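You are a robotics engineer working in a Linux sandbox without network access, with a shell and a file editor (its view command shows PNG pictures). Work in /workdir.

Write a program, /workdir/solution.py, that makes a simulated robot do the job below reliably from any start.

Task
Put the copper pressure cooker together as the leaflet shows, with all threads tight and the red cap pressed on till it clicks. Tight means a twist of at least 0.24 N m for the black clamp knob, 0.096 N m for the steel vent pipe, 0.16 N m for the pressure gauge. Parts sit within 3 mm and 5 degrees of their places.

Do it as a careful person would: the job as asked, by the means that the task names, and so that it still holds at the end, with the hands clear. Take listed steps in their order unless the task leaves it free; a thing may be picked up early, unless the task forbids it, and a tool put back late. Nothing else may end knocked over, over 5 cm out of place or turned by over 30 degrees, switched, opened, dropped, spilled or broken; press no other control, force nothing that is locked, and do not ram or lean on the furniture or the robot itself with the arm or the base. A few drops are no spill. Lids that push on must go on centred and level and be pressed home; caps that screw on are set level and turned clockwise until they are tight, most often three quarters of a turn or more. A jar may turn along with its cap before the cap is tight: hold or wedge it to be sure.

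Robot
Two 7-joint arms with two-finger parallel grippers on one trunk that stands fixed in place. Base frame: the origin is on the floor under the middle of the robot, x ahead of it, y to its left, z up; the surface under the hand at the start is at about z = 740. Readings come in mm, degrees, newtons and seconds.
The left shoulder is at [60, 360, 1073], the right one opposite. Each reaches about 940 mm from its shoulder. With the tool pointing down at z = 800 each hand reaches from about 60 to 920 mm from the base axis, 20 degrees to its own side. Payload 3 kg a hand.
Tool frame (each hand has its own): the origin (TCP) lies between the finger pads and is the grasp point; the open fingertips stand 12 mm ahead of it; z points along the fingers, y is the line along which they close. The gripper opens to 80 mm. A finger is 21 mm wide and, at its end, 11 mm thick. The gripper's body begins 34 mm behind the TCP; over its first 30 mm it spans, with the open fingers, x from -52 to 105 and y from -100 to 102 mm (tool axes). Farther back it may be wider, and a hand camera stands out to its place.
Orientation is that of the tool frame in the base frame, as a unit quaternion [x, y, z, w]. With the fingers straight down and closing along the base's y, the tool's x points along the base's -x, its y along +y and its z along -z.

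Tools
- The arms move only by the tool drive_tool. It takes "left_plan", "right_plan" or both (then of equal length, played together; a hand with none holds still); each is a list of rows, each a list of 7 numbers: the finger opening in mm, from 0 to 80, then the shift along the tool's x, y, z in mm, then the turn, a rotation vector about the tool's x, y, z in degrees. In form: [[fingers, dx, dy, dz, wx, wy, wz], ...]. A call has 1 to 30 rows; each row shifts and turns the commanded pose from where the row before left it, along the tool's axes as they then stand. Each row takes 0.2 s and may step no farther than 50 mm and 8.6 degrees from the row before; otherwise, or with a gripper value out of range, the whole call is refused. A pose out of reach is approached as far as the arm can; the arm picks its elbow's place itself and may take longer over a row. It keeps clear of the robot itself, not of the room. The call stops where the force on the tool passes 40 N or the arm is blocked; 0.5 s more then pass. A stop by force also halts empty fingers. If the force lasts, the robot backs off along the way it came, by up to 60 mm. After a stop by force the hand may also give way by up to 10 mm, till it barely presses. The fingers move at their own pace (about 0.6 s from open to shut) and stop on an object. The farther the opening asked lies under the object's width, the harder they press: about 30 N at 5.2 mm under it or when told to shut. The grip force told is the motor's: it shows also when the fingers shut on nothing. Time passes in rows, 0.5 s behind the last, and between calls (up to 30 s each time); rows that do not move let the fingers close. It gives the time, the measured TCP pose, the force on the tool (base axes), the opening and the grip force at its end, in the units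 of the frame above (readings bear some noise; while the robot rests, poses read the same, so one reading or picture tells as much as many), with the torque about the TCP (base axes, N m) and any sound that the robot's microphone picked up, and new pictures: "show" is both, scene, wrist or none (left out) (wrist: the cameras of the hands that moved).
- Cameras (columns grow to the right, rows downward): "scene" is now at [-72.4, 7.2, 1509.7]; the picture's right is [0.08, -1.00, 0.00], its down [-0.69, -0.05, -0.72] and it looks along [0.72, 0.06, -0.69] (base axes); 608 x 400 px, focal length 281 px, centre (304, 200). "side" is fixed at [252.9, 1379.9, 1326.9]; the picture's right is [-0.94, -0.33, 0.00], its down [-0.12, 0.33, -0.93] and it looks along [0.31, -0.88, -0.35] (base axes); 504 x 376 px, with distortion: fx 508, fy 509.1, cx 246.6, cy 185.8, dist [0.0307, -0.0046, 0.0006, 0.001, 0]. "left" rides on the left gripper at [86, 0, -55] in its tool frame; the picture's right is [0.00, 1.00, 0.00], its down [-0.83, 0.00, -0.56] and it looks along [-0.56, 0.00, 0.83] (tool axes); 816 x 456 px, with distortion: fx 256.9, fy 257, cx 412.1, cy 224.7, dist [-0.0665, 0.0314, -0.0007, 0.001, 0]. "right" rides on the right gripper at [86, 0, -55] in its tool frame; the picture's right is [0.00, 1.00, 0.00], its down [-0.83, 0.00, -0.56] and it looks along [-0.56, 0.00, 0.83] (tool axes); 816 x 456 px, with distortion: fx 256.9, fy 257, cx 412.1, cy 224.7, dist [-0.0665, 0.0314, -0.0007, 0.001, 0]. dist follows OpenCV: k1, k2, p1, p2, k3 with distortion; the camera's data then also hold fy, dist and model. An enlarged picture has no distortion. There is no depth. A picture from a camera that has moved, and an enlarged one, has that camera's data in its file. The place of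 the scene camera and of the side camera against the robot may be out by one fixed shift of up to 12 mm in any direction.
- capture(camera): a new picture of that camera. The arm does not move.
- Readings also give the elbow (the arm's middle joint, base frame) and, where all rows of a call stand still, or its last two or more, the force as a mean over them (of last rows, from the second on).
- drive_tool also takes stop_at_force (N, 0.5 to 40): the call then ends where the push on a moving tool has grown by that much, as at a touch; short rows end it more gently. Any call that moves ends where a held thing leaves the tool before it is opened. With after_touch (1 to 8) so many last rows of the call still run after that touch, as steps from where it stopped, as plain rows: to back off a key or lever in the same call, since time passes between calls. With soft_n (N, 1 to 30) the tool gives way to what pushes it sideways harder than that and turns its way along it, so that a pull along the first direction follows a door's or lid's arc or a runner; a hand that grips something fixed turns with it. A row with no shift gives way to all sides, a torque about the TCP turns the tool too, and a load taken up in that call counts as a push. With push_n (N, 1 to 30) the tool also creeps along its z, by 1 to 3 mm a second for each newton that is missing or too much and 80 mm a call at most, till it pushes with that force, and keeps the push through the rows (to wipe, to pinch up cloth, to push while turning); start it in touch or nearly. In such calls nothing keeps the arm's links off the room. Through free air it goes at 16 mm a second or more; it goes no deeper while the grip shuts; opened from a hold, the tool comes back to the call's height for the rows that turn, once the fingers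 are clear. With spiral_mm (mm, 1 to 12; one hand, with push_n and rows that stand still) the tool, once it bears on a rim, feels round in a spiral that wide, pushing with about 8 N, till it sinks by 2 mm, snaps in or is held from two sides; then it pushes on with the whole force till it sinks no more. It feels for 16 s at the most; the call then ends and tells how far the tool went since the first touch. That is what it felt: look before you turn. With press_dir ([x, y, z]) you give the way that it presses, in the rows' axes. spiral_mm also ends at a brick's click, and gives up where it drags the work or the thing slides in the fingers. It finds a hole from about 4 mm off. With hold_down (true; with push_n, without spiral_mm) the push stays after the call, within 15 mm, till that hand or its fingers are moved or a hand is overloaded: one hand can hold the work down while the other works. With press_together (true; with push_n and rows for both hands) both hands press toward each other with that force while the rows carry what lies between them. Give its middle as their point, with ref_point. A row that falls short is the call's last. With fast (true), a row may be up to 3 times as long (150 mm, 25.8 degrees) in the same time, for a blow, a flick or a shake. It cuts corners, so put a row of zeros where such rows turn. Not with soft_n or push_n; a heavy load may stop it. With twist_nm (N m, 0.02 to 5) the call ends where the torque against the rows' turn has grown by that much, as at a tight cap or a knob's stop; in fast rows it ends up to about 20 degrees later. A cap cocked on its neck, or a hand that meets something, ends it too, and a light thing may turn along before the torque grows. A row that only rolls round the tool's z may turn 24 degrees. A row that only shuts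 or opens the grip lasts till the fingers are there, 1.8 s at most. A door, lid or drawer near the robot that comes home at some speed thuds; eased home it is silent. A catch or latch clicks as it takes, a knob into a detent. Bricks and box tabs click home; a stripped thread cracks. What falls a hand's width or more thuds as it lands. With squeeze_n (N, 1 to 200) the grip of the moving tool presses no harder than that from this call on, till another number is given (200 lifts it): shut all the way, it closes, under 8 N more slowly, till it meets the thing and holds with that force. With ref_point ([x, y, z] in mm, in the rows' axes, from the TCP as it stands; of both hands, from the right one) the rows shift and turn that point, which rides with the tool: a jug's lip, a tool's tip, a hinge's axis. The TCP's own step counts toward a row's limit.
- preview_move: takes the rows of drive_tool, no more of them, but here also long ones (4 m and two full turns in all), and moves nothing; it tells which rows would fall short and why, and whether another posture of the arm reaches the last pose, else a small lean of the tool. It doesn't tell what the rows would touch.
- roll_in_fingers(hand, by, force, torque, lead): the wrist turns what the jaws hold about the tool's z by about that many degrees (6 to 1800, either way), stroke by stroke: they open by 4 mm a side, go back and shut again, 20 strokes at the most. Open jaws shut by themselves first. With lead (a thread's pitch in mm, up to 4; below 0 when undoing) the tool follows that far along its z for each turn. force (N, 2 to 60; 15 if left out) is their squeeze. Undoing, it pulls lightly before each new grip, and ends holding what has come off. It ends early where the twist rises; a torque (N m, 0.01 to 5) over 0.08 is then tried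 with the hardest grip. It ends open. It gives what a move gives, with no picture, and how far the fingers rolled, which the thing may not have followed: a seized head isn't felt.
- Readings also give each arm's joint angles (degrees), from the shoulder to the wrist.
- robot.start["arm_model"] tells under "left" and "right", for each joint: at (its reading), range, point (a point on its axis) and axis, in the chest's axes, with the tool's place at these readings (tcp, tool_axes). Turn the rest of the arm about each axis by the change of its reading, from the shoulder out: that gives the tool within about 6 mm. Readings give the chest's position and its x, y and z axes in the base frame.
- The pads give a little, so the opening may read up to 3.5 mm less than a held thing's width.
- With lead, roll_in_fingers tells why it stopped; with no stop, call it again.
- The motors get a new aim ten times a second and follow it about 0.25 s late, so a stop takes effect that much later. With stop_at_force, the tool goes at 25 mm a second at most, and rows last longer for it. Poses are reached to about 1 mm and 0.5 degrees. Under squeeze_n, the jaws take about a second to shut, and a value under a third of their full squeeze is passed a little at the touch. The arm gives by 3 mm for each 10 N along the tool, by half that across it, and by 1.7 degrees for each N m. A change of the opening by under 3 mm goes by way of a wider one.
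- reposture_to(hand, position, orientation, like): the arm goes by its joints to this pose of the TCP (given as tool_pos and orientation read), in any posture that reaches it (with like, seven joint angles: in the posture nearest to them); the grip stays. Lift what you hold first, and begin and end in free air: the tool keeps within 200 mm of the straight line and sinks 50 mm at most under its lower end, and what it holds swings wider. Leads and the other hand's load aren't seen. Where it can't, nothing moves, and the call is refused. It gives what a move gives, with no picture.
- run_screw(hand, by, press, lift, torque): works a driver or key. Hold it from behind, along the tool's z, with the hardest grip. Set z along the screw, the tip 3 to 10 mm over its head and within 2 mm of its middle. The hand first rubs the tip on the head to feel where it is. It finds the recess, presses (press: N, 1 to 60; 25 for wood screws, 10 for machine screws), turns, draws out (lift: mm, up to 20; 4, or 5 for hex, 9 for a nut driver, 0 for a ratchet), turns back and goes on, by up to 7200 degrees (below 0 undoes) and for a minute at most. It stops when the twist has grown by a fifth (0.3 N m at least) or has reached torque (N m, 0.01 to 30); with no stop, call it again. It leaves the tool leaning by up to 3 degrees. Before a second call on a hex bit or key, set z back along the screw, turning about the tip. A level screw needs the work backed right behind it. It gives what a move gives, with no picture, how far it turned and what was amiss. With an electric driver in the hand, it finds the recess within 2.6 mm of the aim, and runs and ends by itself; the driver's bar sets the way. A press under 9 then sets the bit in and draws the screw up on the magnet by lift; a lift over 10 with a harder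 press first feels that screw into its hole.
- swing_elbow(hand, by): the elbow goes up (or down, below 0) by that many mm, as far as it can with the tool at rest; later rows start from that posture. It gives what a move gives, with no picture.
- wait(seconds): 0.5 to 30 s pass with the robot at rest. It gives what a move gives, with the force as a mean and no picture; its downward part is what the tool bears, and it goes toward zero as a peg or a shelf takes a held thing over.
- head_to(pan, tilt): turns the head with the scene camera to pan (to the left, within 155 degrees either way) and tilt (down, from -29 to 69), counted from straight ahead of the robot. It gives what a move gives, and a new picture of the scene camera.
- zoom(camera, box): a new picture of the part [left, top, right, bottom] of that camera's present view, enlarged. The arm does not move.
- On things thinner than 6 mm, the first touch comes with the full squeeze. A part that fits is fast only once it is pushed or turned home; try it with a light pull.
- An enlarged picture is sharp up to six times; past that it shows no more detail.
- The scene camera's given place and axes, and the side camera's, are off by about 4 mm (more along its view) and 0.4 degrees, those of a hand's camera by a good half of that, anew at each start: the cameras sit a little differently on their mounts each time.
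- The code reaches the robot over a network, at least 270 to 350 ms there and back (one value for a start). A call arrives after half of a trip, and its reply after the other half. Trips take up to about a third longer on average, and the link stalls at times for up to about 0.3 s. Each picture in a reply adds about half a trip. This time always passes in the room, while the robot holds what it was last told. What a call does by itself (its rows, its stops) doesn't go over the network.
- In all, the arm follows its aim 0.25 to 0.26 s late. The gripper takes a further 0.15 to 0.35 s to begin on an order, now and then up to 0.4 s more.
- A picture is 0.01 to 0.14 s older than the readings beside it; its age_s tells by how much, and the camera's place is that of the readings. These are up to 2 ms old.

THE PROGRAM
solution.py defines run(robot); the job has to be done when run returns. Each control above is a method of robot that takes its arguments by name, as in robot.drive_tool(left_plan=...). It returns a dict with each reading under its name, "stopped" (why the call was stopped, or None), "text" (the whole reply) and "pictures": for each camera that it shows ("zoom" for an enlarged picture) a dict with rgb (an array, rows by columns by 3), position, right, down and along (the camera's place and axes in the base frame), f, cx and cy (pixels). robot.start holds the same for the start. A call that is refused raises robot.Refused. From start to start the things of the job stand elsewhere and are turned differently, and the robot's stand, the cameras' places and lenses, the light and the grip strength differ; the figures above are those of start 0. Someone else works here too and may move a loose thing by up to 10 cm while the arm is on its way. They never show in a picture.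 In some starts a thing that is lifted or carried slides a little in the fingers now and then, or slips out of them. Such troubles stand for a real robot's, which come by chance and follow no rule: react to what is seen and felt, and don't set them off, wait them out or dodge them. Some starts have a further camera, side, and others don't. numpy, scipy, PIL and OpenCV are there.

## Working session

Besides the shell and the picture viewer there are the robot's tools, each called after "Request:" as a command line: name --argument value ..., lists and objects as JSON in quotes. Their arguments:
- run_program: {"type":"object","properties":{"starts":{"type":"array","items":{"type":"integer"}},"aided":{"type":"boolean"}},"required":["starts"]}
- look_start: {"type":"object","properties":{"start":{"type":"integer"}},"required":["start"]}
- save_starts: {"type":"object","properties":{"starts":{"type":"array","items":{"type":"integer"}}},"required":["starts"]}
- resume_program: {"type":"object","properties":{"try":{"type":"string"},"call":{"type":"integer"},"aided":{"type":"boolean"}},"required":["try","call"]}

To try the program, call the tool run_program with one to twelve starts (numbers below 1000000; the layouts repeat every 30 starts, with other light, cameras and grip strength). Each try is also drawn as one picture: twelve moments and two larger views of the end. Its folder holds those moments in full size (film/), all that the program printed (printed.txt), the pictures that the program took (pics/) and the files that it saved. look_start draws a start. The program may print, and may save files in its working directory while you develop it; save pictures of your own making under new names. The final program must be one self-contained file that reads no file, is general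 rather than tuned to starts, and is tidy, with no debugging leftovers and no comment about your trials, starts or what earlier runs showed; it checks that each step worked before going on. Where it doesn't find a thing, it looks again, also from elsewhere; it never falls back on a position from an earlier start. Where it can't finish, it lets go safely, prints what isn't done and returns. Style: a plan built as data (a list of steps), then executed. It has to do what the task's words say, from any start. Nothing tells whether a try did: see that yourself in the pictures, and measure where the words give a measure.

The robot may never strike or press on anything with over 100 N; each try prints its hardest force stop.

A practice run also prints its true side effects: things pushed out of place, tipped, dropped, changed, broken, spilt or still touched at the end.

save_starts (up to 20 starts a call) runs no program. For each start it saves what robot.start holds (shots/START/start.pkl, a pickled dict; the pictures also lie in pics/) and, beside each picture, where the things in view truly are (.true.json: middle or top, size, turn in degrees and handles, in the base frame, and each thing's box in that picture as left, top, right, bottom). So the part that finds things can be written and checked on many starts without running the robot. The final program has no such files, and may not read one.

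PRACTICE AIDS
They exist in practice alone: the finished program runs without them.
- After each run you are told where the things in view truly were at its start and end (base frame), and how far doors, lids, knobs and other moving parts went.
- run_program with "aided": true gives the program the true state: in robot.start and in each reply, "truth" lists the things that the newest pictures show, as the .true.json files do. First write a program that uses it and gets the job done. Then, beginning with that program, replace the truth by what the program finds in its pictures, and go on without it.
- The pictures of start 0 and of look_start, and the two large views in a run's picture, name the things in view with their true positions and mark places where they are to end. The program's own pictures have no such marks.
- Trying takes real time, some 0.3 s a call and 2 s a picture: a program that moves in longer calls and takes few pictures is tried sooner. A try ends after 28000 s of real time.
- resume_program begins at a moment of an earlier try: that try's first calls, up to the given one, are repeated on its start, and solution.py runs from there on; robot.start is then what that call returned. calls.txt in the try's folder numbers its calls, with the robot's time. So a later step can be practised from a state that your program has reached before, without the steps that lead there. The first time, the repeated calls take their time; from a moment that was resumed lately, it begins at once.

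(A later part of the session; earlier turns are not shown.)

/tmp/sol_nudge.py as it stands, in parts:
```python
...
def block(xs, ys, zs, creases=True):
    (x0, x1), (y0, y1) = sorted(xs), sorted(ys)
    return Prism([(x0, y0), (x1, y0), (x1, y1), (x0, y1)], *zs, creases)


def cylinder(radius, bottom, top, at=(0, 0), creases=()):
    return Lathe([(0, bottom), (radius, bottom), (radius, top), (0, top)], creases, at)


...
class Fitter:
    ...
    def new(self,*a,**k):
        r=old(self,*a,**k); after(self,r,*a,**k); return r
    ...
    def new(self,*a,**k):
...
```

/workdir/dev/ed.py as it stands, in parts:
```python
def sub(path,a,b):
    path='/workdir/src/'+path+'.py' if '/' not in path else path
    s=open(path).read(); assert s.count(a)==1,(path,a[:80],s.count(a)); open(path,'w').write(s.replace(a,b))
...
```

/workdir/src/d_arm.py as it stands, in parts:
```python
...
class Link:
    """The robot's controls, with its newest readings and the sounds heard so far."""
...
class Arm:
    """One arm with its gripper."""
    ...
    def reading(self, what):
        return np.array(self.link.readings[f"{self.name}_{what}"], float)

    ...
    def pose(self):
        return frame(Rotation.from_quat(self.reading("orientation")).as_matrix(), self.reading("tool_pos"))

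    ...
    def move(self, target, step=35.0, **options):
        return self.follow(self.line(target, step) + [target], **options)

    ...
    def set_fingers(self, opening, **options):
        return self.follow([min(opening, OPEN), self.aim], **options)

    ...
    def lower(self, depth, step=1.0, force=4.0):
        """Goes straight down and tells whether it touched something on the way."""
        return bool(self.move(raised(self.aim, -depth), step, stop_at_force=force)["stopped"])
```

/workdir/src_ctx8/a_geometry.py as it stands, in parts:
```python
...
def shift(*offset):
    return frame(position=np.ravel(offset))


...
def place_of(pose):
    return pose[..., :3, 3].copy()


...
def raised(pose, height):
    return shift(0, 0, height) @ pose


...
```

```bash
cd /workdir && grep -n -A40 "^PAD_MIDDLE\|^def finger_points" src/*.py | sed -n 1,80p
```

```text
src/e_camera.py:11:PAD_MIDDLE = 3.7
src/e_camera.py-12-PALM = block((-21, 21), (-102, 102), (-100, -33))
src/e_camera.py-13-HAND = Shape(block((-34, 34), (-102, 102), (-62, -33)), block((-34, 34), (-108, 108), (-100, -62)),
src/e_camera.py-14-             block((-56, 46), (-79, 79), (-100, -39)), cylinder(50, -240, -100))
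src/e_camera.py-15-HAND_POINTS = np.concatenate([
src/e_camera.py-16-    HAND.skin(9), carry(turn(X * 90), Prism([(46, -100), (90, -84), (108, -69), (89, -47), (80, -51), (46, -51)], -17, 17).surface(8))])
src/e_camera.py-17-NARROWEST_ZOOM = 136
src/e_camera.py-18-
src/e_camera.py-19-
src/e_camera.py-20-def finger_blocks(width, half=9.3, steps=((0, 13.6, -5, 12.5), (7.5, 19, -13, -5), (11, 25, -33, -13))):
src/e_camera.py-21-    return [block((-half, half), side * (width / 2 + np.array(step[:2])), step[2:]) for side in (1, -1) for step in steps]
src/e_camera.py-22-
src/e_camera.py-23-
src/e_camera.py-24-@functools.lru_cache(32)
src/e_camera.py:25:def finger_points(width):
src/e_camera.py-26-    """Points round the room that the fingers take up."""
src/e_camera.py-27-    return Shape(*finger_blocks(width, 11, ((0, 12, -1.5, 12.3), (0, 22.3, -33, -1.5)))).skin(4.5)
src/e_camera.py-28-
src/e_camera.py-29-
src/e_camera.py-30-def pad_outline(pose):
src/e_camera.py-31-    """Points and directions of the sharp edges of the open fingers."""
src/e_camera.py-32-    ends = np.concatenate([(PAD_EDGES + Y * OPEN / 2) * [1, side, 1] for side in (1, -1)])
src/e_camera.py-33-    along = np.linspace(0, 1, 12)[:, None, None]
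src/e_camera.py-34-    points = ends[:, 0] * (1 - along) + ends[:, 1] * along
src/e_camera.py-35-    directions = np.broadcast_to(unit(ends[:, 1] - ends[:, 0]), points.shape)
src/e_camera.py-36-    return carry(pose, points.reshape(-1, 3)), directions.reshape(-1, 3) @ pose[:3, :3].T
src/e_camera.py-37-
src/e_camera.py-38-
src/e_camera.py-39-class Camera:
src/e_camera.py-40-    """The camera on one hand."""
src/e_camera.py-41-
src/e_camera.py-42-    def __init__(self, arm):
src/e_camera.py-43-        self.arm, self.mount, self.biases = arm, TOLD_MOUNT, []
src/e_camera.py-44-        self.lens = arm.link.readings["pictures"][arm.name]
src/e_camera.py-45-        self.picture_size = np.array(self.lens["rgb"].shape[1::-1])
src/e_camera.py-46-
src/e_camera.py-47-    def picture(self, box=None):
src/e_camera.py-48-        if box is None:
src/e_camera.py-49-            return self.arm.link.call("capture", camera=self.arm.name)["pictures"][self.arm.name]
src/e_camera.py-50-        return self.arm.link.call("zoom", camera=self.arm.name, box=box)["pictures"]["zoom"]
src/e_camera.py-51-
src/e_camera.py-52-    def view_from(self, tool):
src/e_camera.py-53-        """What the camera would frame with the hand at that pose."""
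src/e_camera.py-54-        return View(self.lens, tool @ self.mount, tool=tool)
src/e_camera.py-55-
src/e_camera.py-56-    def box_round(self, points, tool):
src/e_camera.py-57-        pixels = self.view_from(tool).project(points).clip(0, self.picture_size)
src/e_camera.py-58-        shape = self.picture_size / self.picture_size[0]
src/e_camera.py-59-        size = shape * np.clip((np.ptp(pixels, axis=0) / shape).max() + 6, NARROWEST_ZOOM, self.picture_size[0])
src/e_camera.py-60-        corner = ((pixels.min(axis=0) + pixels.max(axis=0) - size) / 2).clip(0, self.picture_size - size)
src/e_camera.py-61-        return [int(v) for v in (*corner, *(corner + size))]
src/e_camera.py-62-
src/e_camera.py-63-    def look(self, points=None):
src/e_camera.py-64-        """A new view, enlarged round the points if there are any."""
src/e_camera.py-65-        arm = self.arm
```

```bash
cd /workdir && ls runs/043_start2 runs/043_start2/film; python3 -c "
from PIL import Image
a=Image.open('runs/043_start2/pics/191_scene.png'); print(a.size)
b=Image.open('runs/043_start2/pics/190_right.png'); print(b.size)
im=Image.new('RGB',(1424,456)); im.paste(a,(0,0)); im.paste(b,(608,0)); im.save('v/a.png')"
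```

```text
runs/043_start2:
calls.txt
film
film.png
pics
printed.txt
solution.py

runs/043_start2/film:
00_0s.png
01_23s.png
02_37s.png
03_82s.png
04_117s.png
05_146s.png
06_197s.png
07_234s.png
08_276s.png
09_327s.png
10_387s.png
11_429s.png
(608, 400)
(816, 456)
```

View /workdir/runs/043_start2/film.png

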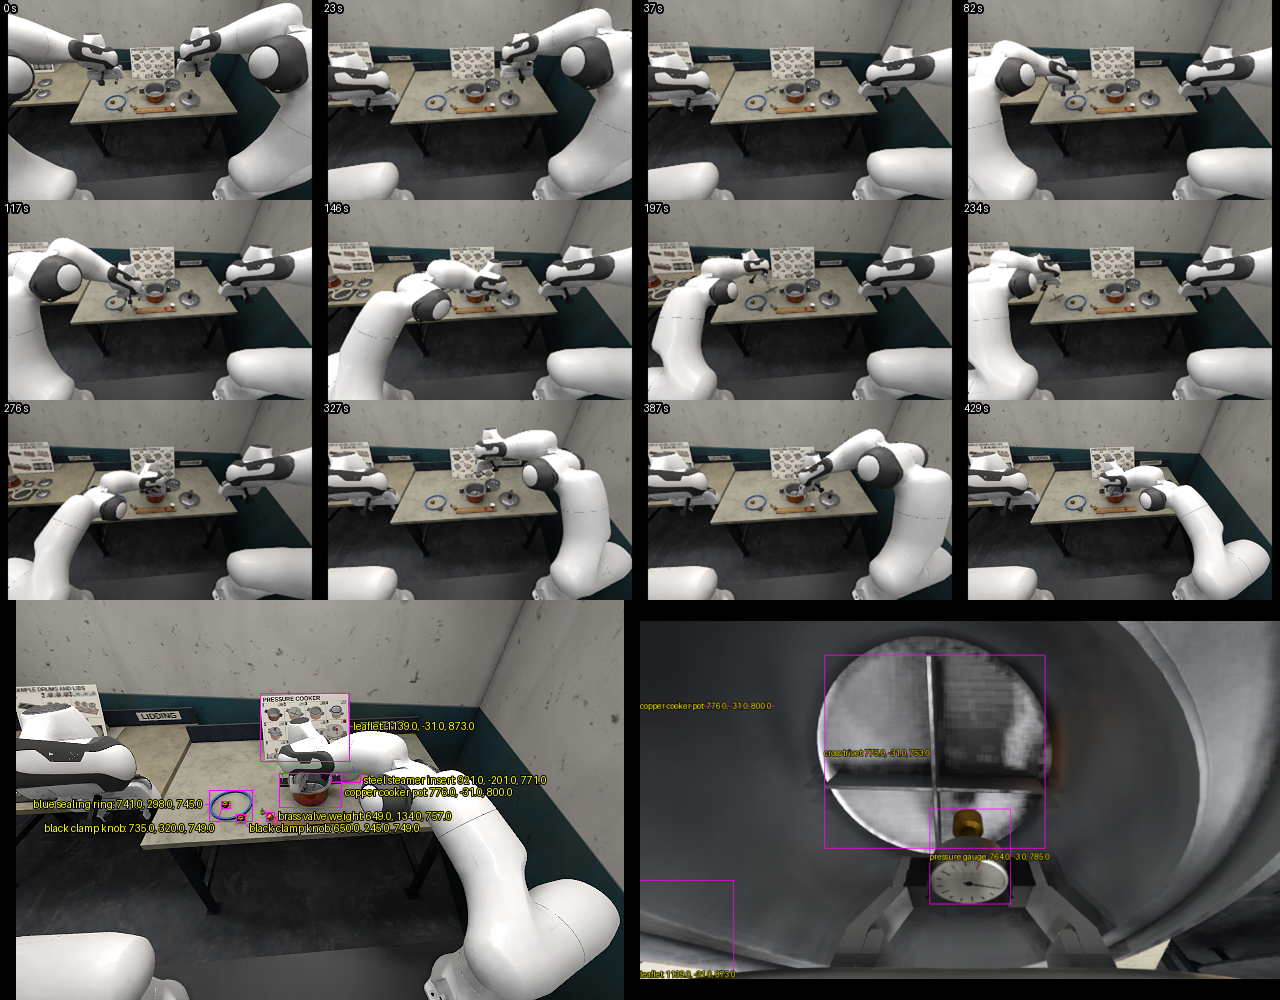

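```bash
cd /workdir && (cat src/a_geometry.py src/b_solids.py src/c_vision.py src/d_arm.py; cat <<'E'

def run(robot):
    np.set_printoptions(precision=1, suppress=True)
    link=Link.__new__(Link); link.robot=robot; link.readings=dict(robot.start); link.sounds=[]
    arm=Arm.__new__(Arm); arm.link=link; arm.name='right'; arm.opening=0.0; arm.aim=arm.pose
    C=np.array([776.,-31,0]); R=arm.pose.copy(); R[:3,3]=0
    ex,ey=R[:3,0]*[1,1,0],R[:3,1]*[1,1,0]
    arm.move(raised(arm.aim,100),20)
    arm.move(shift(C+[-130,0,900])@R,20); arm.move(shift(C+[-130,0,830])@R,20)
    arm.set_fingers(60); arm.move(shift(C+[-130,0,900])@R,20)
    for w in (36,6):
        arm.set_fingers(w)
        for d in (w/2+25,w/2+30,w/2+35,w/2+40,w/2+47):
            P=C+ey*(76.25-d)
            arm.move(shift(P+[0,0,860])@R,10); arm.move(shift(P+[0,0,825])@R,5,stop_at_force=5)
            t=arm.lower(32,1,4)
            F,T=arm.force,arm.reading('wrist_torque')
            print(w,d,'z',place_of(arm.pose)[2],'rel',(place_of(arm.pose)-C)@ey,F,T*1000)
            arm.move(shift(P+[0,0,860])@R,10)
E
) > solution.py; head -20 src/a_geometry.py
```

```text
"""Assembles the pressure cooker as its leaflet shows.

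Every part has a small solid model that is fitted to the edges in the hand cameras' pictures, on the
table, in the fingers and at its place. Grasps are searched for reach and clearance. The job is the
list PLAN at the end of the file; each step is checked before the next one begins.

Units are mm, degrees, N and N m. A pose is a 4 x 4 matrix, in the base frame unless named otherwise.
"""
import contextlib
import functools
import itertools
import re
from dataclasses import dataclass

import cv2
import numpy as np
from scipy import ndimage
from scipy.spatial import cKDTree
from scipy.spatial.transform import Rotation
```

Request:
resume_program --try "042_start2" --call 154

```text
start 2: the program ran to its end; ended at 534 s after 47 calls; force stops 0; side effects: none; picture: runs/044_start2/film.png
truly, at the start (base frame, mm): copper cooker pot middle [776.0, -31.0, 800.0], turned -90.0 degrees; cross trivet middle [895.0, 178.0, 748.0], turned -53.0 degrees; steel steamer insert middle [921.0, -201.0, 771.0], turned -90.0 degrees; blue sealing ring middle [741.0, 298.0, 745.0], turned -105.0 degrees; steel cooker lid middle [728.0, -317.0, 764.0], turned -23.0 degrees; brass valve weight middle [649.0, 134.0, 757.0], turned -86.0 degrees; black clamp knob middle [650.0, 245.0, 749.0], turned -89.0 degrees; black clamp knob middle [735.0, 320.0, 749.0], turned 154.0 degrees; steel vent pipe middle [683.0, 164.0, 756.0], turned -81.0 degrees; red safety cap middle [626.0, -104.0, 756.0], turned -91.0 degrees; pressure gauge middle [629.0, -156.0, 771.0], turned -90.0 degrees
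truly, at the end (base frame, mm): copper cooker pot middle [778.0, -31.0, 800.0], turned -90.0 degrees; cross trivet middle [777.0, -31.0, 753.0], turned -112.0 degrees; steel steamer insert middle [921.0, -201.0, 771.0], turned -90.0 degrees; blue sealing ring middle [741.0, 298.0, 745.0], turned -105.0 degrees; steel cooker lid middle [728.0, -317.0, 764.0], turned -23.0 degrees; brass valve weight middle [649.0, 134.0, 757.0], turned -86.0 degrees; black clamp knob middle [650.0, 245.0, 749.0], turned -89.0 degrees; black clamp knob middle [735.0, 320.0, 749.0], turned 154.0 degrees; steel vent pipe middle [683.0, 164.0, 756.0], turned -81.0 degrees; red safety cap middle [626.0, -104.0, 756.0], turned -91.0 degrees; pressure gauge middle [648.0, -32.0, 771.0], turned -84.0 degrees; leaflet middle [1139.0, -31.0, 873.0], turned -90.0 degrees
36 43.0 z 826.3 rel 33.933727029791186 [ 0.1 -0.1  0.9] [20.  0. 30.]
36 48.0 z 811.1 rel 27.962463971975332 [0.3 0.1 0.7] [20. 10. 10.]
36 53.0 z 810.8 rel 23.075998112496396 [ 0.9 -0.1  0.4] [30. 60. 50.]
36 58.0 z 809.9 rel 18.112242580201453 [-0.5  0.   0.1] [40. 20. 10.]
36 65.0 z 807.2 rel 10.090444313145623 [ 1.  -1.2  2. ] [30. 70. 60.]
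6 28.0 z 826.2 rel 48.654407990698495 [0.4 0.5 1.3] [30. 20. 50.]
6 33.0 z 810.4 rel 41.93116510357779 [0.7 0.3 0.6] [ 10. -10.  10.]
6 38.0 z 811.0 rel 38.62454554452175 [0.3 0.1 0.5] [  0.   0. -20.]
6 43.0 z 811.3 rel 33.447031830628504 [ 0.  -0.2  0.5] [20. 30. 20.]
6 50.0 z 810.8 rel 25.792168059800296 [-0.4 -0.8  0.1] [  0.  70. -50.]
```

```bash
cd /workdir && cp /tmp/sol_nudge.py solution.py; cat dev/mock.py; cat dev/t4.py; cat dev/build.sh; grep -n "HAND\b\|PALM" src/*.py
```

```text
import sys,json,time,glob; sys.path.insert(0,'/workdir/dev')
from data import *
np.set_printoptions(precision=0)
class R:
    class Refused(Exception): pass
    def __init__(s,n): s.start=pickle.load(open(f'/workdir/shots/{n}/start.pkl','rb'))
NAMES={'pot':'pot','trivet':'trivet','insert':'insert','ring':'ring','lid':'lid','weight':'weight','pipe':'vent pipe','cap':'cap','gauge':'gauge'}
def setup(n):
    cell=Cell(R(n)); T=json.load(open(f'/workdir/shots/{n}/pics/000_scene.true.json'))['things']; kn=['first knob','second knob']
    for t in T:
        k=t['name'].split()[-1]; nm=kn.pop(0) if k=='knob' else NAMES.get(k)
        if not nm: continue
        p=cell.parts[nm]; P=turn(Z*t['yaw'])@turn(Y*t['tilt']); P=shift(t['centre']-carry(P,p.shape.middle*Z))@P
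        P[2,3]+=max(0,740-carry(P,p.points)[:,2].min()) if t['tilt'] else t['foot_top_z'][0]-P[2,3]
        p.pose=P
    pot=cell.parts['pot'].pose; cell.parts['board'].pose=shift(-147,0,0)@pot; cell.parts['leaflet'].pose=shift(pot[0,3]+268,pot[1,3],740)
    x=pot[0,3]; cell.table_top=Prism([(x-215,-620),(x+400,-620),(x+400,620),(x-215,620)],739,900); cell.arm=cell.arms[0]
    return cell
def lean(H): return round(180-float(tilt_of(H)))
def desc(m): return m.arm.name[0]+'/'.join(str(lean(s.hand))+(f'd{s.drop:.0f}' if s.drop else '')+(f's{s.stroke:.0f}' if s.stroke else '') for s in m.stances)+f'({m.cost:.0f})'
def fetch(cell,pl,part,targets,out):
    for o in pl.in_the_way(part):
        out.append('[aside '+o.name); m=fetch(cell,pl,o,pl.stopovers(o,0),out); o.pose=m.stations[1].pose; out.append(']')
    for _ in range(4):
        m=pl.first_move(part,targets); out.append(desc(m)); cell.arm=m.arm
        if m.stations[1] in targets: return m
        part.pose=m.stations[1].pose; out.append(f'>{part.middle[:2]}T{tilt_of(part.pose):.0f}')
    raise Trouble('loop')
def play(cell):
    pl=Planner(cell); out=[]; seen=set()
    for action,name,*s in PLAN:
        part=cell.parts[name]
        try:
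            if action=='mount':
                out.append('|'+name[:3]); seat=s[0]; base=cell.parts[seat.base]
                twins=[o for o in cell.standing_parts() if o.shape is part.shape and not o.base]
                nr=min(twins,key=lambda t:flat_distance(t.middle,place_of(seat.pose(base)))); part.pose,nr.pose=nr.pose,part.pose
                try: fetch(cell,pl,part,[Station(cell,part,seat.pose(base,seat.rest),seat.drop,3.0 if seat.thread else 0.0)],out)
                finally: part.pose=seat.pose(base); part.base,part.seat=base,seat
                cell.viewpoints(part)
            elif action=='screw' and name not in seen:
                seen.add(name); out.append('S'+desc(pl.visit(part,part.grips,part.pose,16)))
            elif action=='press': out.append('P'+desc(pl.visit(part,fingertips_over(Z*20),part.pose)))
        except Trouble as e: out.append(f'!!{e}')
    return ' '.join(out)
if __name__=='__main__':
    for n in map(int,sys.argv[1:]):
        t=time.process_time(); c=setup(n); s=play(c); print(n,place_of(c.parts['pot'].pose)[:2],f'{time.process_time()-t:.0f}s',s,flush=True)
from mock import *
for n in map(int,sys.argv[1:]):
    c=setup(n); pl=Planner(c); p=c.parts['trivet']; seat=PLAN[0][2]; t=time.process_time(); out=[]; s0=place_of(p.pose)[:2]
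    try: m=fetch(c,pl,p,[Station(c,p,seat.pose(c.parts['pot'],seat.rest),seat.drop)],out); out.append(f'w{m.grip.width}')
    except Trouble as e: out.append(str(e))
    print(n,'pot',place_of(c.parts['pot'].pose)[:2],s0,*out,'%.0fs'%(time.process_time()-t),flush=True)
#!/bin/bash
# build.sh [experiment.py]: solution.py from src, with an experiment appended if given
cd /workdir; cat src/*.py > dev/sol.py; cat src/*.py "$@" > solution.py; python3 -m py_compile solution.py
src/e_camera.py:12:PALM = block((-21, 21), (-102, 102), (-100, -33))
src/e_camera.py:13:HAND = Shape(block((-34, 34), (-102, 102), (-62, -33)), block((-34, 34), (-108, 108), (-100, -62)),
src/e_camera.py:16:    HAND.skin(9), carry(turn(X * 90), Prism([(46, -100), (90, -84), (108, -69), (89, -47), (80, -51), (46, -51)], -17, 17).surface(8))])
src/e_camera.py:74:        hand = Shape(*finger_blocks(arm.width), PALM)
```

```bash
cd /workdir && dev/build.sh && cd dev && (OMP_NUM_THREADS=1 python3 mock.py $(seq 0 29) > /tmp/mock_before.txt 2>&1 &) ; sleep 5; cd /workdir/dev && cat > /tmp/e.py <<'E'
from ed import *
sub('e_camera.py','''block((-56, 46), (-79, 79), (-100, -39)), cylinder(50, -240, -100))''','''block((-56, 46), (-79, 79), (-100, -39)), block((-15, 15), (-63, 63), (-40, -20.5)), cylinder(50, -240, -100))''')
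E
cat ed.py; PYTHONPATH=. python3 /tmp/e.py; ./build.sh; (OMP_NUM_THREADS=1 python3 mock.py $(seq 0 29) > /tmp/mock_after.txt 2>&1 &); sleep 420; wc -l /tmp/mock_*.txt; diff <(sed 's/ [0-9]*s / /' /tmp/mock_before.txt) <(sed 's/ [0-9]*s / /' /tmp/mock_after.txt) | cut -c1-330
```

```text
def sub(path,a,b):
    path='/workdir/src/'+path+'.py' if '/' not in path else path
    s=open(path).read(); assert s.count(a)==1,(path,a[:80],s.count(a)); open(path,'w').write(s.replace(a,b))
def between(path,a,b,new):
    path='/workdir/src/'+path+'.py' if '/' not in path else path
    s=open(path).read(); assert s.count(a)==1,(path,a,s.count(a)); i=s.index(a); j=len(s) if b is None else s.index(b,i); open(path,'w').write(s[:i]+new+s[j:])
   3 /tmp/mock_after.txt
   3 /tmp/mock_before.txt
   6 totalTraceback (most recent call last):
  File "/tmp/e.py", line 2, in <module>
    sub('e_camera.py','''block((-56, 46), (-79, 79), (-100, -39)), cylinder(50, -240, -100))''','''block((-56, 46), (-79, 79), (-100, -39)), block((-15, 15), (-63, 63), (-40, -20.5)), cylinder(50, -240, -100))''')
    ~~~^^^^^^^^^^^^^^^^^^^^^^^^^^^^^^^^^^^^^^^^^^^^^^^^^^^^^^^^^^^^^^^^^^^^^^^^^^^^^^^^^^^^^^^^^^^^^^^^^^^^^^^^^^^^^^^^^^^^^^^^^^^^^^^^^^^^^^^^^^^^^^^^^^^^^^^^^^^^^^^^^^^^^^^^^^^^^^^^^^^^^^^^^^^^^^^^^^^^^^^^^^^^^^
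  File "/workdir/dev/ed.py", line 3, in sub
    s=open(path).read(); assert s.count(a)==1,(path,a[:80],s.count(a)); open(path,'w').write(s.replace(a,b))
      ~~~~^^^^^^
FileNotFoundError: [Errno 2] No such file or directory: '/workdir/src/e_camera.py.py'
```

```bash
cd /workdir/dev && pkill -f mock.py; sed -i "s/'e_camera.py'/'e_camera'/" /tmp/e.py && PYTHONPATH=. python3 /tmp/e.py && ./build.sh && cat /tmp/mock_before.txt && (OMP_NUM_THREADS=1 python3 mock.py 0 2 > /tmp/mock_a1.txt 2>&1 &) ; (OMP_NUM_THREADS=1 python3 mock.py 1 > /tmp/mock_a2.txt 2>&1 &); cd /workdir; cat src/a_geometry.py src/b_solids.py
```

```text
0 [740. 146.] 111s |tri l0/0d42(61) |ins r35/35(5) >[690. -72.]T0 l0/0(0) |rin l0/0d2(5) |lid r25/25(4) |fir l0/0s165(1) Sl0s240(3) |sec l0/0s165(1) Sl0s240(4) |ven l8/8s120(4) Sl0s105(7) |cap l0/0(1) Pl0(0) |gau l0/0s165(1) Sl0s240(4) |wei l8/8(1)
1 [740.   4.] 142s |tri l8/8(5) >[810. 468.]T0 l0/0d42(57) |ins r25/25(4) |rin [aside first knob l8/0(2) ] l0/0d2(5) |lid r0/0(1) |fir l0/0s165(1) Sl0s240(4) |sec l16/16s90(4) Sr0s240(4) |ven r0/0s105(3) Sr0s105(7) |cap r0/0(1) Pr0(0) |gau r16/16s105(3) Sr25s135(9) |wei r8/8(1)
2 [776. -31.] 114s |tri l16/16(10) >[798. 492.]T0 l8/8d46(70) |ins r35/35(6) >[ 810. -492.]T0 r0/0(0) |rin l0/0d2(5) |lid r8/8(2) |fir l0/0s165(1) Sl0s240(4) |sec l25/25s45(11) Sr0s240(4) |ven l0/0s105(3) Sl0s105(7) |cap r0/0(1) Pr0(0) |gau r16/16s60(5) Sr35s120(11) |wei r1/25(4)
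"""Assembles the pressure cooker as its leaflet shows.

Every part has a small solid model that is fitted to the edges in the hand cameras' pictures, on the
table, in the fingers and at its place. Grasps are searched for reach and clearance. The job is the
list PLAN at the end of the file; each step is checked before the next one begins.

Units are mm, degrees, N and N m. A pose is a 4 x 4 matrix, in the base frame unless named otherwise.
"""
import contextlib
import functools
import itertools
import re
from dataclasses import dataclass

import cv2
import numpy as np
from scipy import ndimage
from scipy.spatial import cKDTree
from scipy.spatial.transform import Rotation


class Trouble(Exception):
    """Something did not go as planned."""


class Misplaced(Trouble):
    """A part is seen near its seat, but not on it."""


# ---------------------------------------------------------------------------------------------
# Poses
# ---------------------------------------------------------------------------------------------

X, Y, Z = np.eye(3)


def unit(v):
    v = np.asarray(v, float)
    return v / np.maximum(np.linalg.norm(v, axis=-1, keepdims=True), 1e-9)


def frame(rotation=np.eye(3), position=(0, 0, 0)):
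    pose = np.eye(4)
    pose[:3, :3], pose[:3, 3] = rotation, position
    return pose


def shift(*offset):
    return frame(position=np.ravel(offset))


def turn(vector, about=(0, 0, 0)):
    """The turn by a rotation vector about a point."""
    rotation = Rotation.from_rotvec(np.asarray(vector, float), degrees=True).as_matrix()
    return frame(rotation, about - rotation @ np.asarray(about, float))


def turn_of(pose):
    return Rotation.from_matrix(pose[..., :3, :3]).as_rotvec(degrees=True)


def inverse(pose):
    return np.linalg.inv(pose)


def place_of(pose):
    return pose[..., :3, 3].copy()


def axis_of(pose):
    return pose[..., :3, 2].copy()


def carry(pose, points):
    """Points moved by a pose, or by each of a stack of poses."""
    points = np.asarray(points, float)
    moved = points.reshape(-1, 3) @ np.swapaxes(pose[..., :3, :3], -1, -2) + pose[..., None, :3, 3]
    return moved.reshape(pose.shape[:-2] + points.shape)


def angle_between(a, b):
    return np.degrees(np.arccos(np.clip(np.sum(unit(a) * unit(b), axis=-1), -1, 1)))


def swing(a, b, about=(0, 0, 0)):
    """The least turn that takes direction a to direction b."""
    normal = np.cross(a, b)
    if np.linalg.norm(normal) < 1e-6:
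        normal = np.cross(a, X if abs(unit(a)[0]) < 0.9 else Y)
    return turn(unit(normal) * angle_between(a, b), about)


def wrap(angle, period=360.0):
    return (angle + period / 2) % period - period / 2


def heading(v):
    return np.degrees(np.arctan2(v[..., 1], v[..., 0]))


def toward(angle):
    angle = np.radians(angle)
    return np.stack([np.cos(angle), np.sin(angle), np.zeros_like(angle)], axis=-1)


def flat_distance(a, b):
    return np.linalg.norm((np.asarray(a) - b)[..., :2], axis=-1)


def steps_up_to(end, count):
    """At least so many even steps from zero to the end, zero left out."""
    count = max(int(np.ceil(count - 1e-6)), 1)
    return end * np.arange(1, count + 1) / count


def standing(position, yaw=0.0):
    return shift(position) @ turn(Z * yaw)


def raised(pose, height):
    return shift(0, 0, height) @ pose


def tilt_of(pose):
    return angle_between(axis_of(pose), Z)


def levelled(pose):
    return swing(axis_of(pose), Z, place_of(pose)) @ pose


FINGERS_DOWN = turn(Y * 180)


def hand_pose(position, yaw=0.0, lean=0.0):
    """Fingers down, the camera behind them as seen along yaw; lean tips the fingers away from it."""
    return standing(position, yaw) @ turn(-Y * lean) @ FINGERS_DOWN


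# ---------------------------------------------------------------------------------------------
# Solids: their outlines as a camera sees them, what they hide, and how far points are from them
# ---------------------------------------------------------------------------------------------

def polygon_distance(corners, points):
    """Distance of plane points from a closed polygon, negative inside."""
    start = corners[:, None]
    side = np.roll(corners, -1, axis=0)[:, None] - start
    offset = points[None] - start
    along = np.clip((offset * side).sum(-1) / (side * side).sum(-1), 0, 1)
    distance = np.linalg.norm(offset - along[..., None] * side, axis=-1).min(axis=0)
    straddles = (offset[..., 1] >= 0) != (offset[..., 1] >= side[..., 1])
    left = (side[..., 0] * offset[..., 1] - side[..., 1] * offset[..., 0]) * side[..., 1] > 0
    return np.where((straddles & left).sum(axis=0) % 2, -distance, distance)


class Lathe:
    """A turned solid. The profile of (radius, height) runs anticlockwise; creases are its sharp corners."""

    def __init__(self, profile, creases=(), at=(0, 0)):
        self.profile, self.creases = np.array(profile, float), set(creases)
        self.centre = np.array([*at, 0.0])
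        self.sides = np.roll(self.profile, -1, axis=0) - self.profile
        self.normals = unit(self.sides[:, ::-1] * [1, -1])
        radius = self.profile[:, 0].max()
        self.box = self.centre + [[-radius, -radius, self.profile[:, 1].min()], [radius, radius, self.profile[:, 1].max()]]

    def outline(self, eye, spacing):
        """Points of the edges that face the eye, with their directions and outward normals."""
        eye = eye - self.centre
        found = []
        for i, (radius, height) in enumerate(self.profile):
            before, after = self.normals[i - 1], self.normals[i]
            if radius > 0:
                out = toward(np.linspace(0, 360, int(np.clip(6.3 * radius / spacing, 14, 240)), endpoint=False))
                seen = [n[0] * (out @ eye - radius) + n[1] * (eye[2] - height) > 0 for n in (before, after)]
                convex = before[0] * after[1] - before[1] * after[0] > 0
                out = out[(seen[0] != seen[1]) & convex | seen[0] & seen[1] & (i in self.creases)]
                normal = unit(before + after)
                found.append((out * radius + Z * height, np.cross(Z, out), out * normal[0] + Z * normal[1]))
            length = np.linalg.norm(self.sides[i])
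            if after[0] > 0.2 and length > 1.5:
                cosine = (radius - after[1] * (eye[2] - height) / after[0]) / max(np.hypot(*eye[:2]), 1e-6)
                if abs(cosine) < 1:
                    count = int(np.ceil(length / spacing))
                    r, z = (self.profile[i] + np.outer((np.arange(count) + 0.5) / count, self.sides[i])).T
                    for out in toward(heading(eye) + np.degrees(np.arccos(cosine)) * np.array([1, -1])):
                        found.append((np.outer(r, out) + np.outer(z, Z),
                                      np.tile(unit(out * self.sides[i, 0] + Z * self.sides[i, 1]), (count, 1)),
                                      np.tile(out * after[0] + Z * after[1], (count, 1))))
        points, directions, normals = map(np.concatenate, zip(*found))
        return points + self.centre, directions, normals

    def hides(self, points, eye):
        start, ray = (points - self.centre)[None], (eye - points)[None]
        (r, z), (dr, dz) = self.profile.T[..., None], self.sides.T[..., None]
        dz = np.where(np.abs(dz) < 0.01, 0.01, dz)
        r_start, r_ray = r + dr / dz * (start[..., 2] - z), dr / dz * ray[..., 2]
        a = (ray[..., :2] ** 2).sum(-1) - r_ray ** 2
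        b = (start[..., :2] * ray[..., :2]).sum(-1) - r_start * r_ray
        c = (start[..., :2] ** 2).sum(-1) - r_start ** 2
        square = b * b - a * c
        hidden = np.zeros(len(points), bool)
        for sign in (1, -1):
            t = (-b + sign * np.sqrt(square.clip(0))) / np.where(np.abs(a) < 1e-9, 1e-9, a)
            along = (start[..., 2] + t * ray[..., 2] - z) / dz
            hidden |= ((square > 0) & (t > 0) & (t < 1) & (along >= 0) & (along <= 1)).any(axis=0)
        return hidden

    def distance(self, points):
        points = points - self.centre
        return polygon_distance(self.profile, np.c_[np.hypot(points[:, 0], points[:, 1]) + 1e-6, points[:, 2]])

    def surface(self, spacing):
        rings = []
        for corner, side in zip(self.profile, self.sides):
            count = int(np.ceil(np.linalg.norm(side) / spacing))
            for r, z in corner + np.outer(np.arange(count) / count, side):
                if r > 0:
                    rings.append(toward(np.linspace(0, 360, max(8, int(6.3 * r / spacing)), endpoint=False)) * r + Z * z)
        return np.concatenate(rings) + self.centre


class Prism:
    """A plane polygon, anticlockwise, drawn out from one height to another."""

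    def __init__(self, corners, bottom, top, creases=True):
        self.corners, self.levels, self.creases = np.array(corners, float), (bottom, top), creases
        self.sides = np.roll(self.corners, -1, axis=0) - self.corners
        self.normals = np.c_[unit(self.sides[:, ::-1] * [1, -1]), np.zeros(len(self.sides))]
        self.box = np.array([[*self.corners.min(axis=0), bottom], [*self.corners.max(axis=0), top]])

    def rim(self, spacing):
        """Points round the polygon, with the number of the side that each lies on."""
        counts = np.ceil(np.linalg.norm(self.sides, axis=1) / spacing).astype(int)
        side = np.repeat(np.arange(len(counts)), counts)
        along = np.concatenate([(np.arange(count) + 0.5) / count for count in counts])
        return np.c_[self.corners[side] + self.sides[side] * along[:, None], np.zeros(len(side))], side

    def outline(self, eye, spacing):
        rim, side = self.rim(spacing)
        wall_seen = ((eye[:2] - self.corners) * self.normals[:, :2]).sum(-1) > 0
        found = []
        for level, up in zip(self.levels, (-1, 1)):
            end_seen = up * (eye[2] - level) > 0
            keep = (wall_seen[side] != end_seen) | wall_seen[side] & end_seen & self.creases
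            normals = self.normals[side[keep]]
            found.append((rim[keep] + Z * level, np.cross(Z, normals), unit(normals + up * Z)))
        count = int(np.ceil(np.ptp(self.levels) / spacing))
        heights = self.levels[0] + np.ptp(self.levels) * (np.arange(count) + 0.5) / count
        for i in np.flatnonzero(wall_seen != np.roll(wall_seen, 1)):
            if np.cross(self.normals[i - 1], self.normals[i])[2] > 0:
                found.append((np.c_[np.tile(self.corners[i], (count, 1)), heights], np.tile(Z, (count, 1)),
                              np.tile(unit(self.normals[i - 1] + self.normals[i]), (count, 1))))
        return tuple(map(np.concatenate, zip(*found)))

    def hides(self, points, eye):
        ray = eye - points
        offset, side = self.corners[:, None] - points[None, :, :2], self.sides[:, None]
        cross = ray[:, 0] * side[..., 1] - ray[:, 1] * side[..., 0]
        cross = np.where(np.abs(cross) < 1e-9, 1e-9, cross)
        t = (offset[..., 0] * side[..., 1] - offset[..., 1] * side[..., 0]) / cross
        along = (offset[..., 0] * ray[:, 1] - offset[..., 1] * ray[:, 0]) / cross
        height = points[:, 2] + t * ray[:, 2]
        hidden = ((t > 0) & (t < 1) & (along >= 0) & (along <= 1)
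                  & (height > self.levels[0]) & (height < self.levels[1])).any(axis=0)
        for level in self.levels:
            t = (level - points[:, 2]) / np.where(np.abs(ray[:, 2]) < 1e-9, 1e-9, ray[:, 2])
            hidden |= (t > 0) & (t < 1) & (polygon_distance(self.corners, (points + t[:, None] * ray)[:, :2]) < 0)
        return hidden

    def distance(self, points):
        beside = polygon_distance(self.corners, points[:, :2])
        beyond = np.maximum(self.levels[0] - points[:, 2], points[:, 2] - self.levels[1])
        return np.hypot(beside.clip(0), beyond.clip(0)) + np.maximum(beside, beyond).clip(None, 0)

    def surface(self, spacing):
        rim, _ = self.rim(spacing)
        rim = np.r_[rim, np.c_[self.corners, np.zeros(len(self.corners))]]
        walls = [rim + Z * z for z in np.linspace(*self.levels, int(np.ceil(np.ptp(self.levels) / spacing)) + 1)]
        grid = np.stack(np.meshgrid(*[np.arange(lo + spacing / 2, hi, spacing) for lo, hi in self.box.T[:2]]), -1).reshape(-1, 2)
        grid = grid[polygon_distance(self.corners, grid) < 0]
        return np.concatenate(walls + [np.c_[grid, np.full(len(grid), z)] for z in self.levels])


def block(xs, ys, zs, creases=True):
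    (x0, x1), (y0, y1) = sorted(xs), sorted(ys)
    return Prism([(x0, y0), (x1, y0), (x1, y1), (x0, y1)], *zs, creases)


def cylinder(radius, bottom, top, at=(0, 0), creases=()):
    return Lathe([(0, bottom), (radius, bottom), (radius, top), (0, top)], creases, at)


class Shape:
    """A rigid set of solids. Unseen ones take up room but have no edges to go by."""

    def __init__(self, *solids, unseen=()):
        self.seen, self.solids = solids, (*solids, *unseen)
        corners = np.concatenate([solid.box for solid in self.solids])
        self.box = np.array([corners.min(axis=0), corners.max(axis=0)])
        self.middle, self.size = self.box.mean(axis=0), np.linalg.norm(np.ptp(self.box, axis=0))

    def outline(self, eye, spacing, framed):
        """The visible edge points with their directions and normals, all in the shape's own frame."""
        edges = [np.concatenate(kind) for kind in zip(*(solid.outline(eye, spacing) for solid in self.seen))]
        points, directions, normals = np.array(edges)[:, framed(edges[0])]
        outside = points + 0.25 * normals
        visible = ~self.hides(outside, eye)
        if len(self.solids) > 1:
            visible &= self.distance(outside, within=1) > 0
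        return points[visible], directions[visible], normals[visible]

    def hides(self, points, eye):
        hidden = np.zeros(len(points), bool)
        ray = eye - points
        ray = np.where(np.abs(ray) < 1e-9, 1e-9, ray)
        for solid in self.solids:
            ends = (solid.box[:, None] - points) / ray
            near = ~hidden & (ends.min(axis=0).max(axis=1).clip(0) <= ends.max(axis=0).min(axis=1).clip(None, 1))
            if near.any():
                hidden[near] = solid.hides(points[near], eye)
        return hidden

    def distance(self, points, within):
        """Signed distances of points from the shape, cut off at within."""
        distance = np.full(len(points), float(within))
        for solid in self.solids:
            near = ((points > solid.box[0] - within) & (points < solid.box[1] + within)).all(axis=1)
            if near.any():
                distance[near] = np.minimum(distance[near], solid.distance(points[near]))
        return distance

    def surface(self, spacing):
        return np.concatenate([solid.surface(spacing) for solid in self.solids])

    def skin(self, spacing):
        """The points of the surface that are not inside another solid."""
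        points = self.surface(spacing)
        return points[self.distance(points, 1) > -0.5]
```

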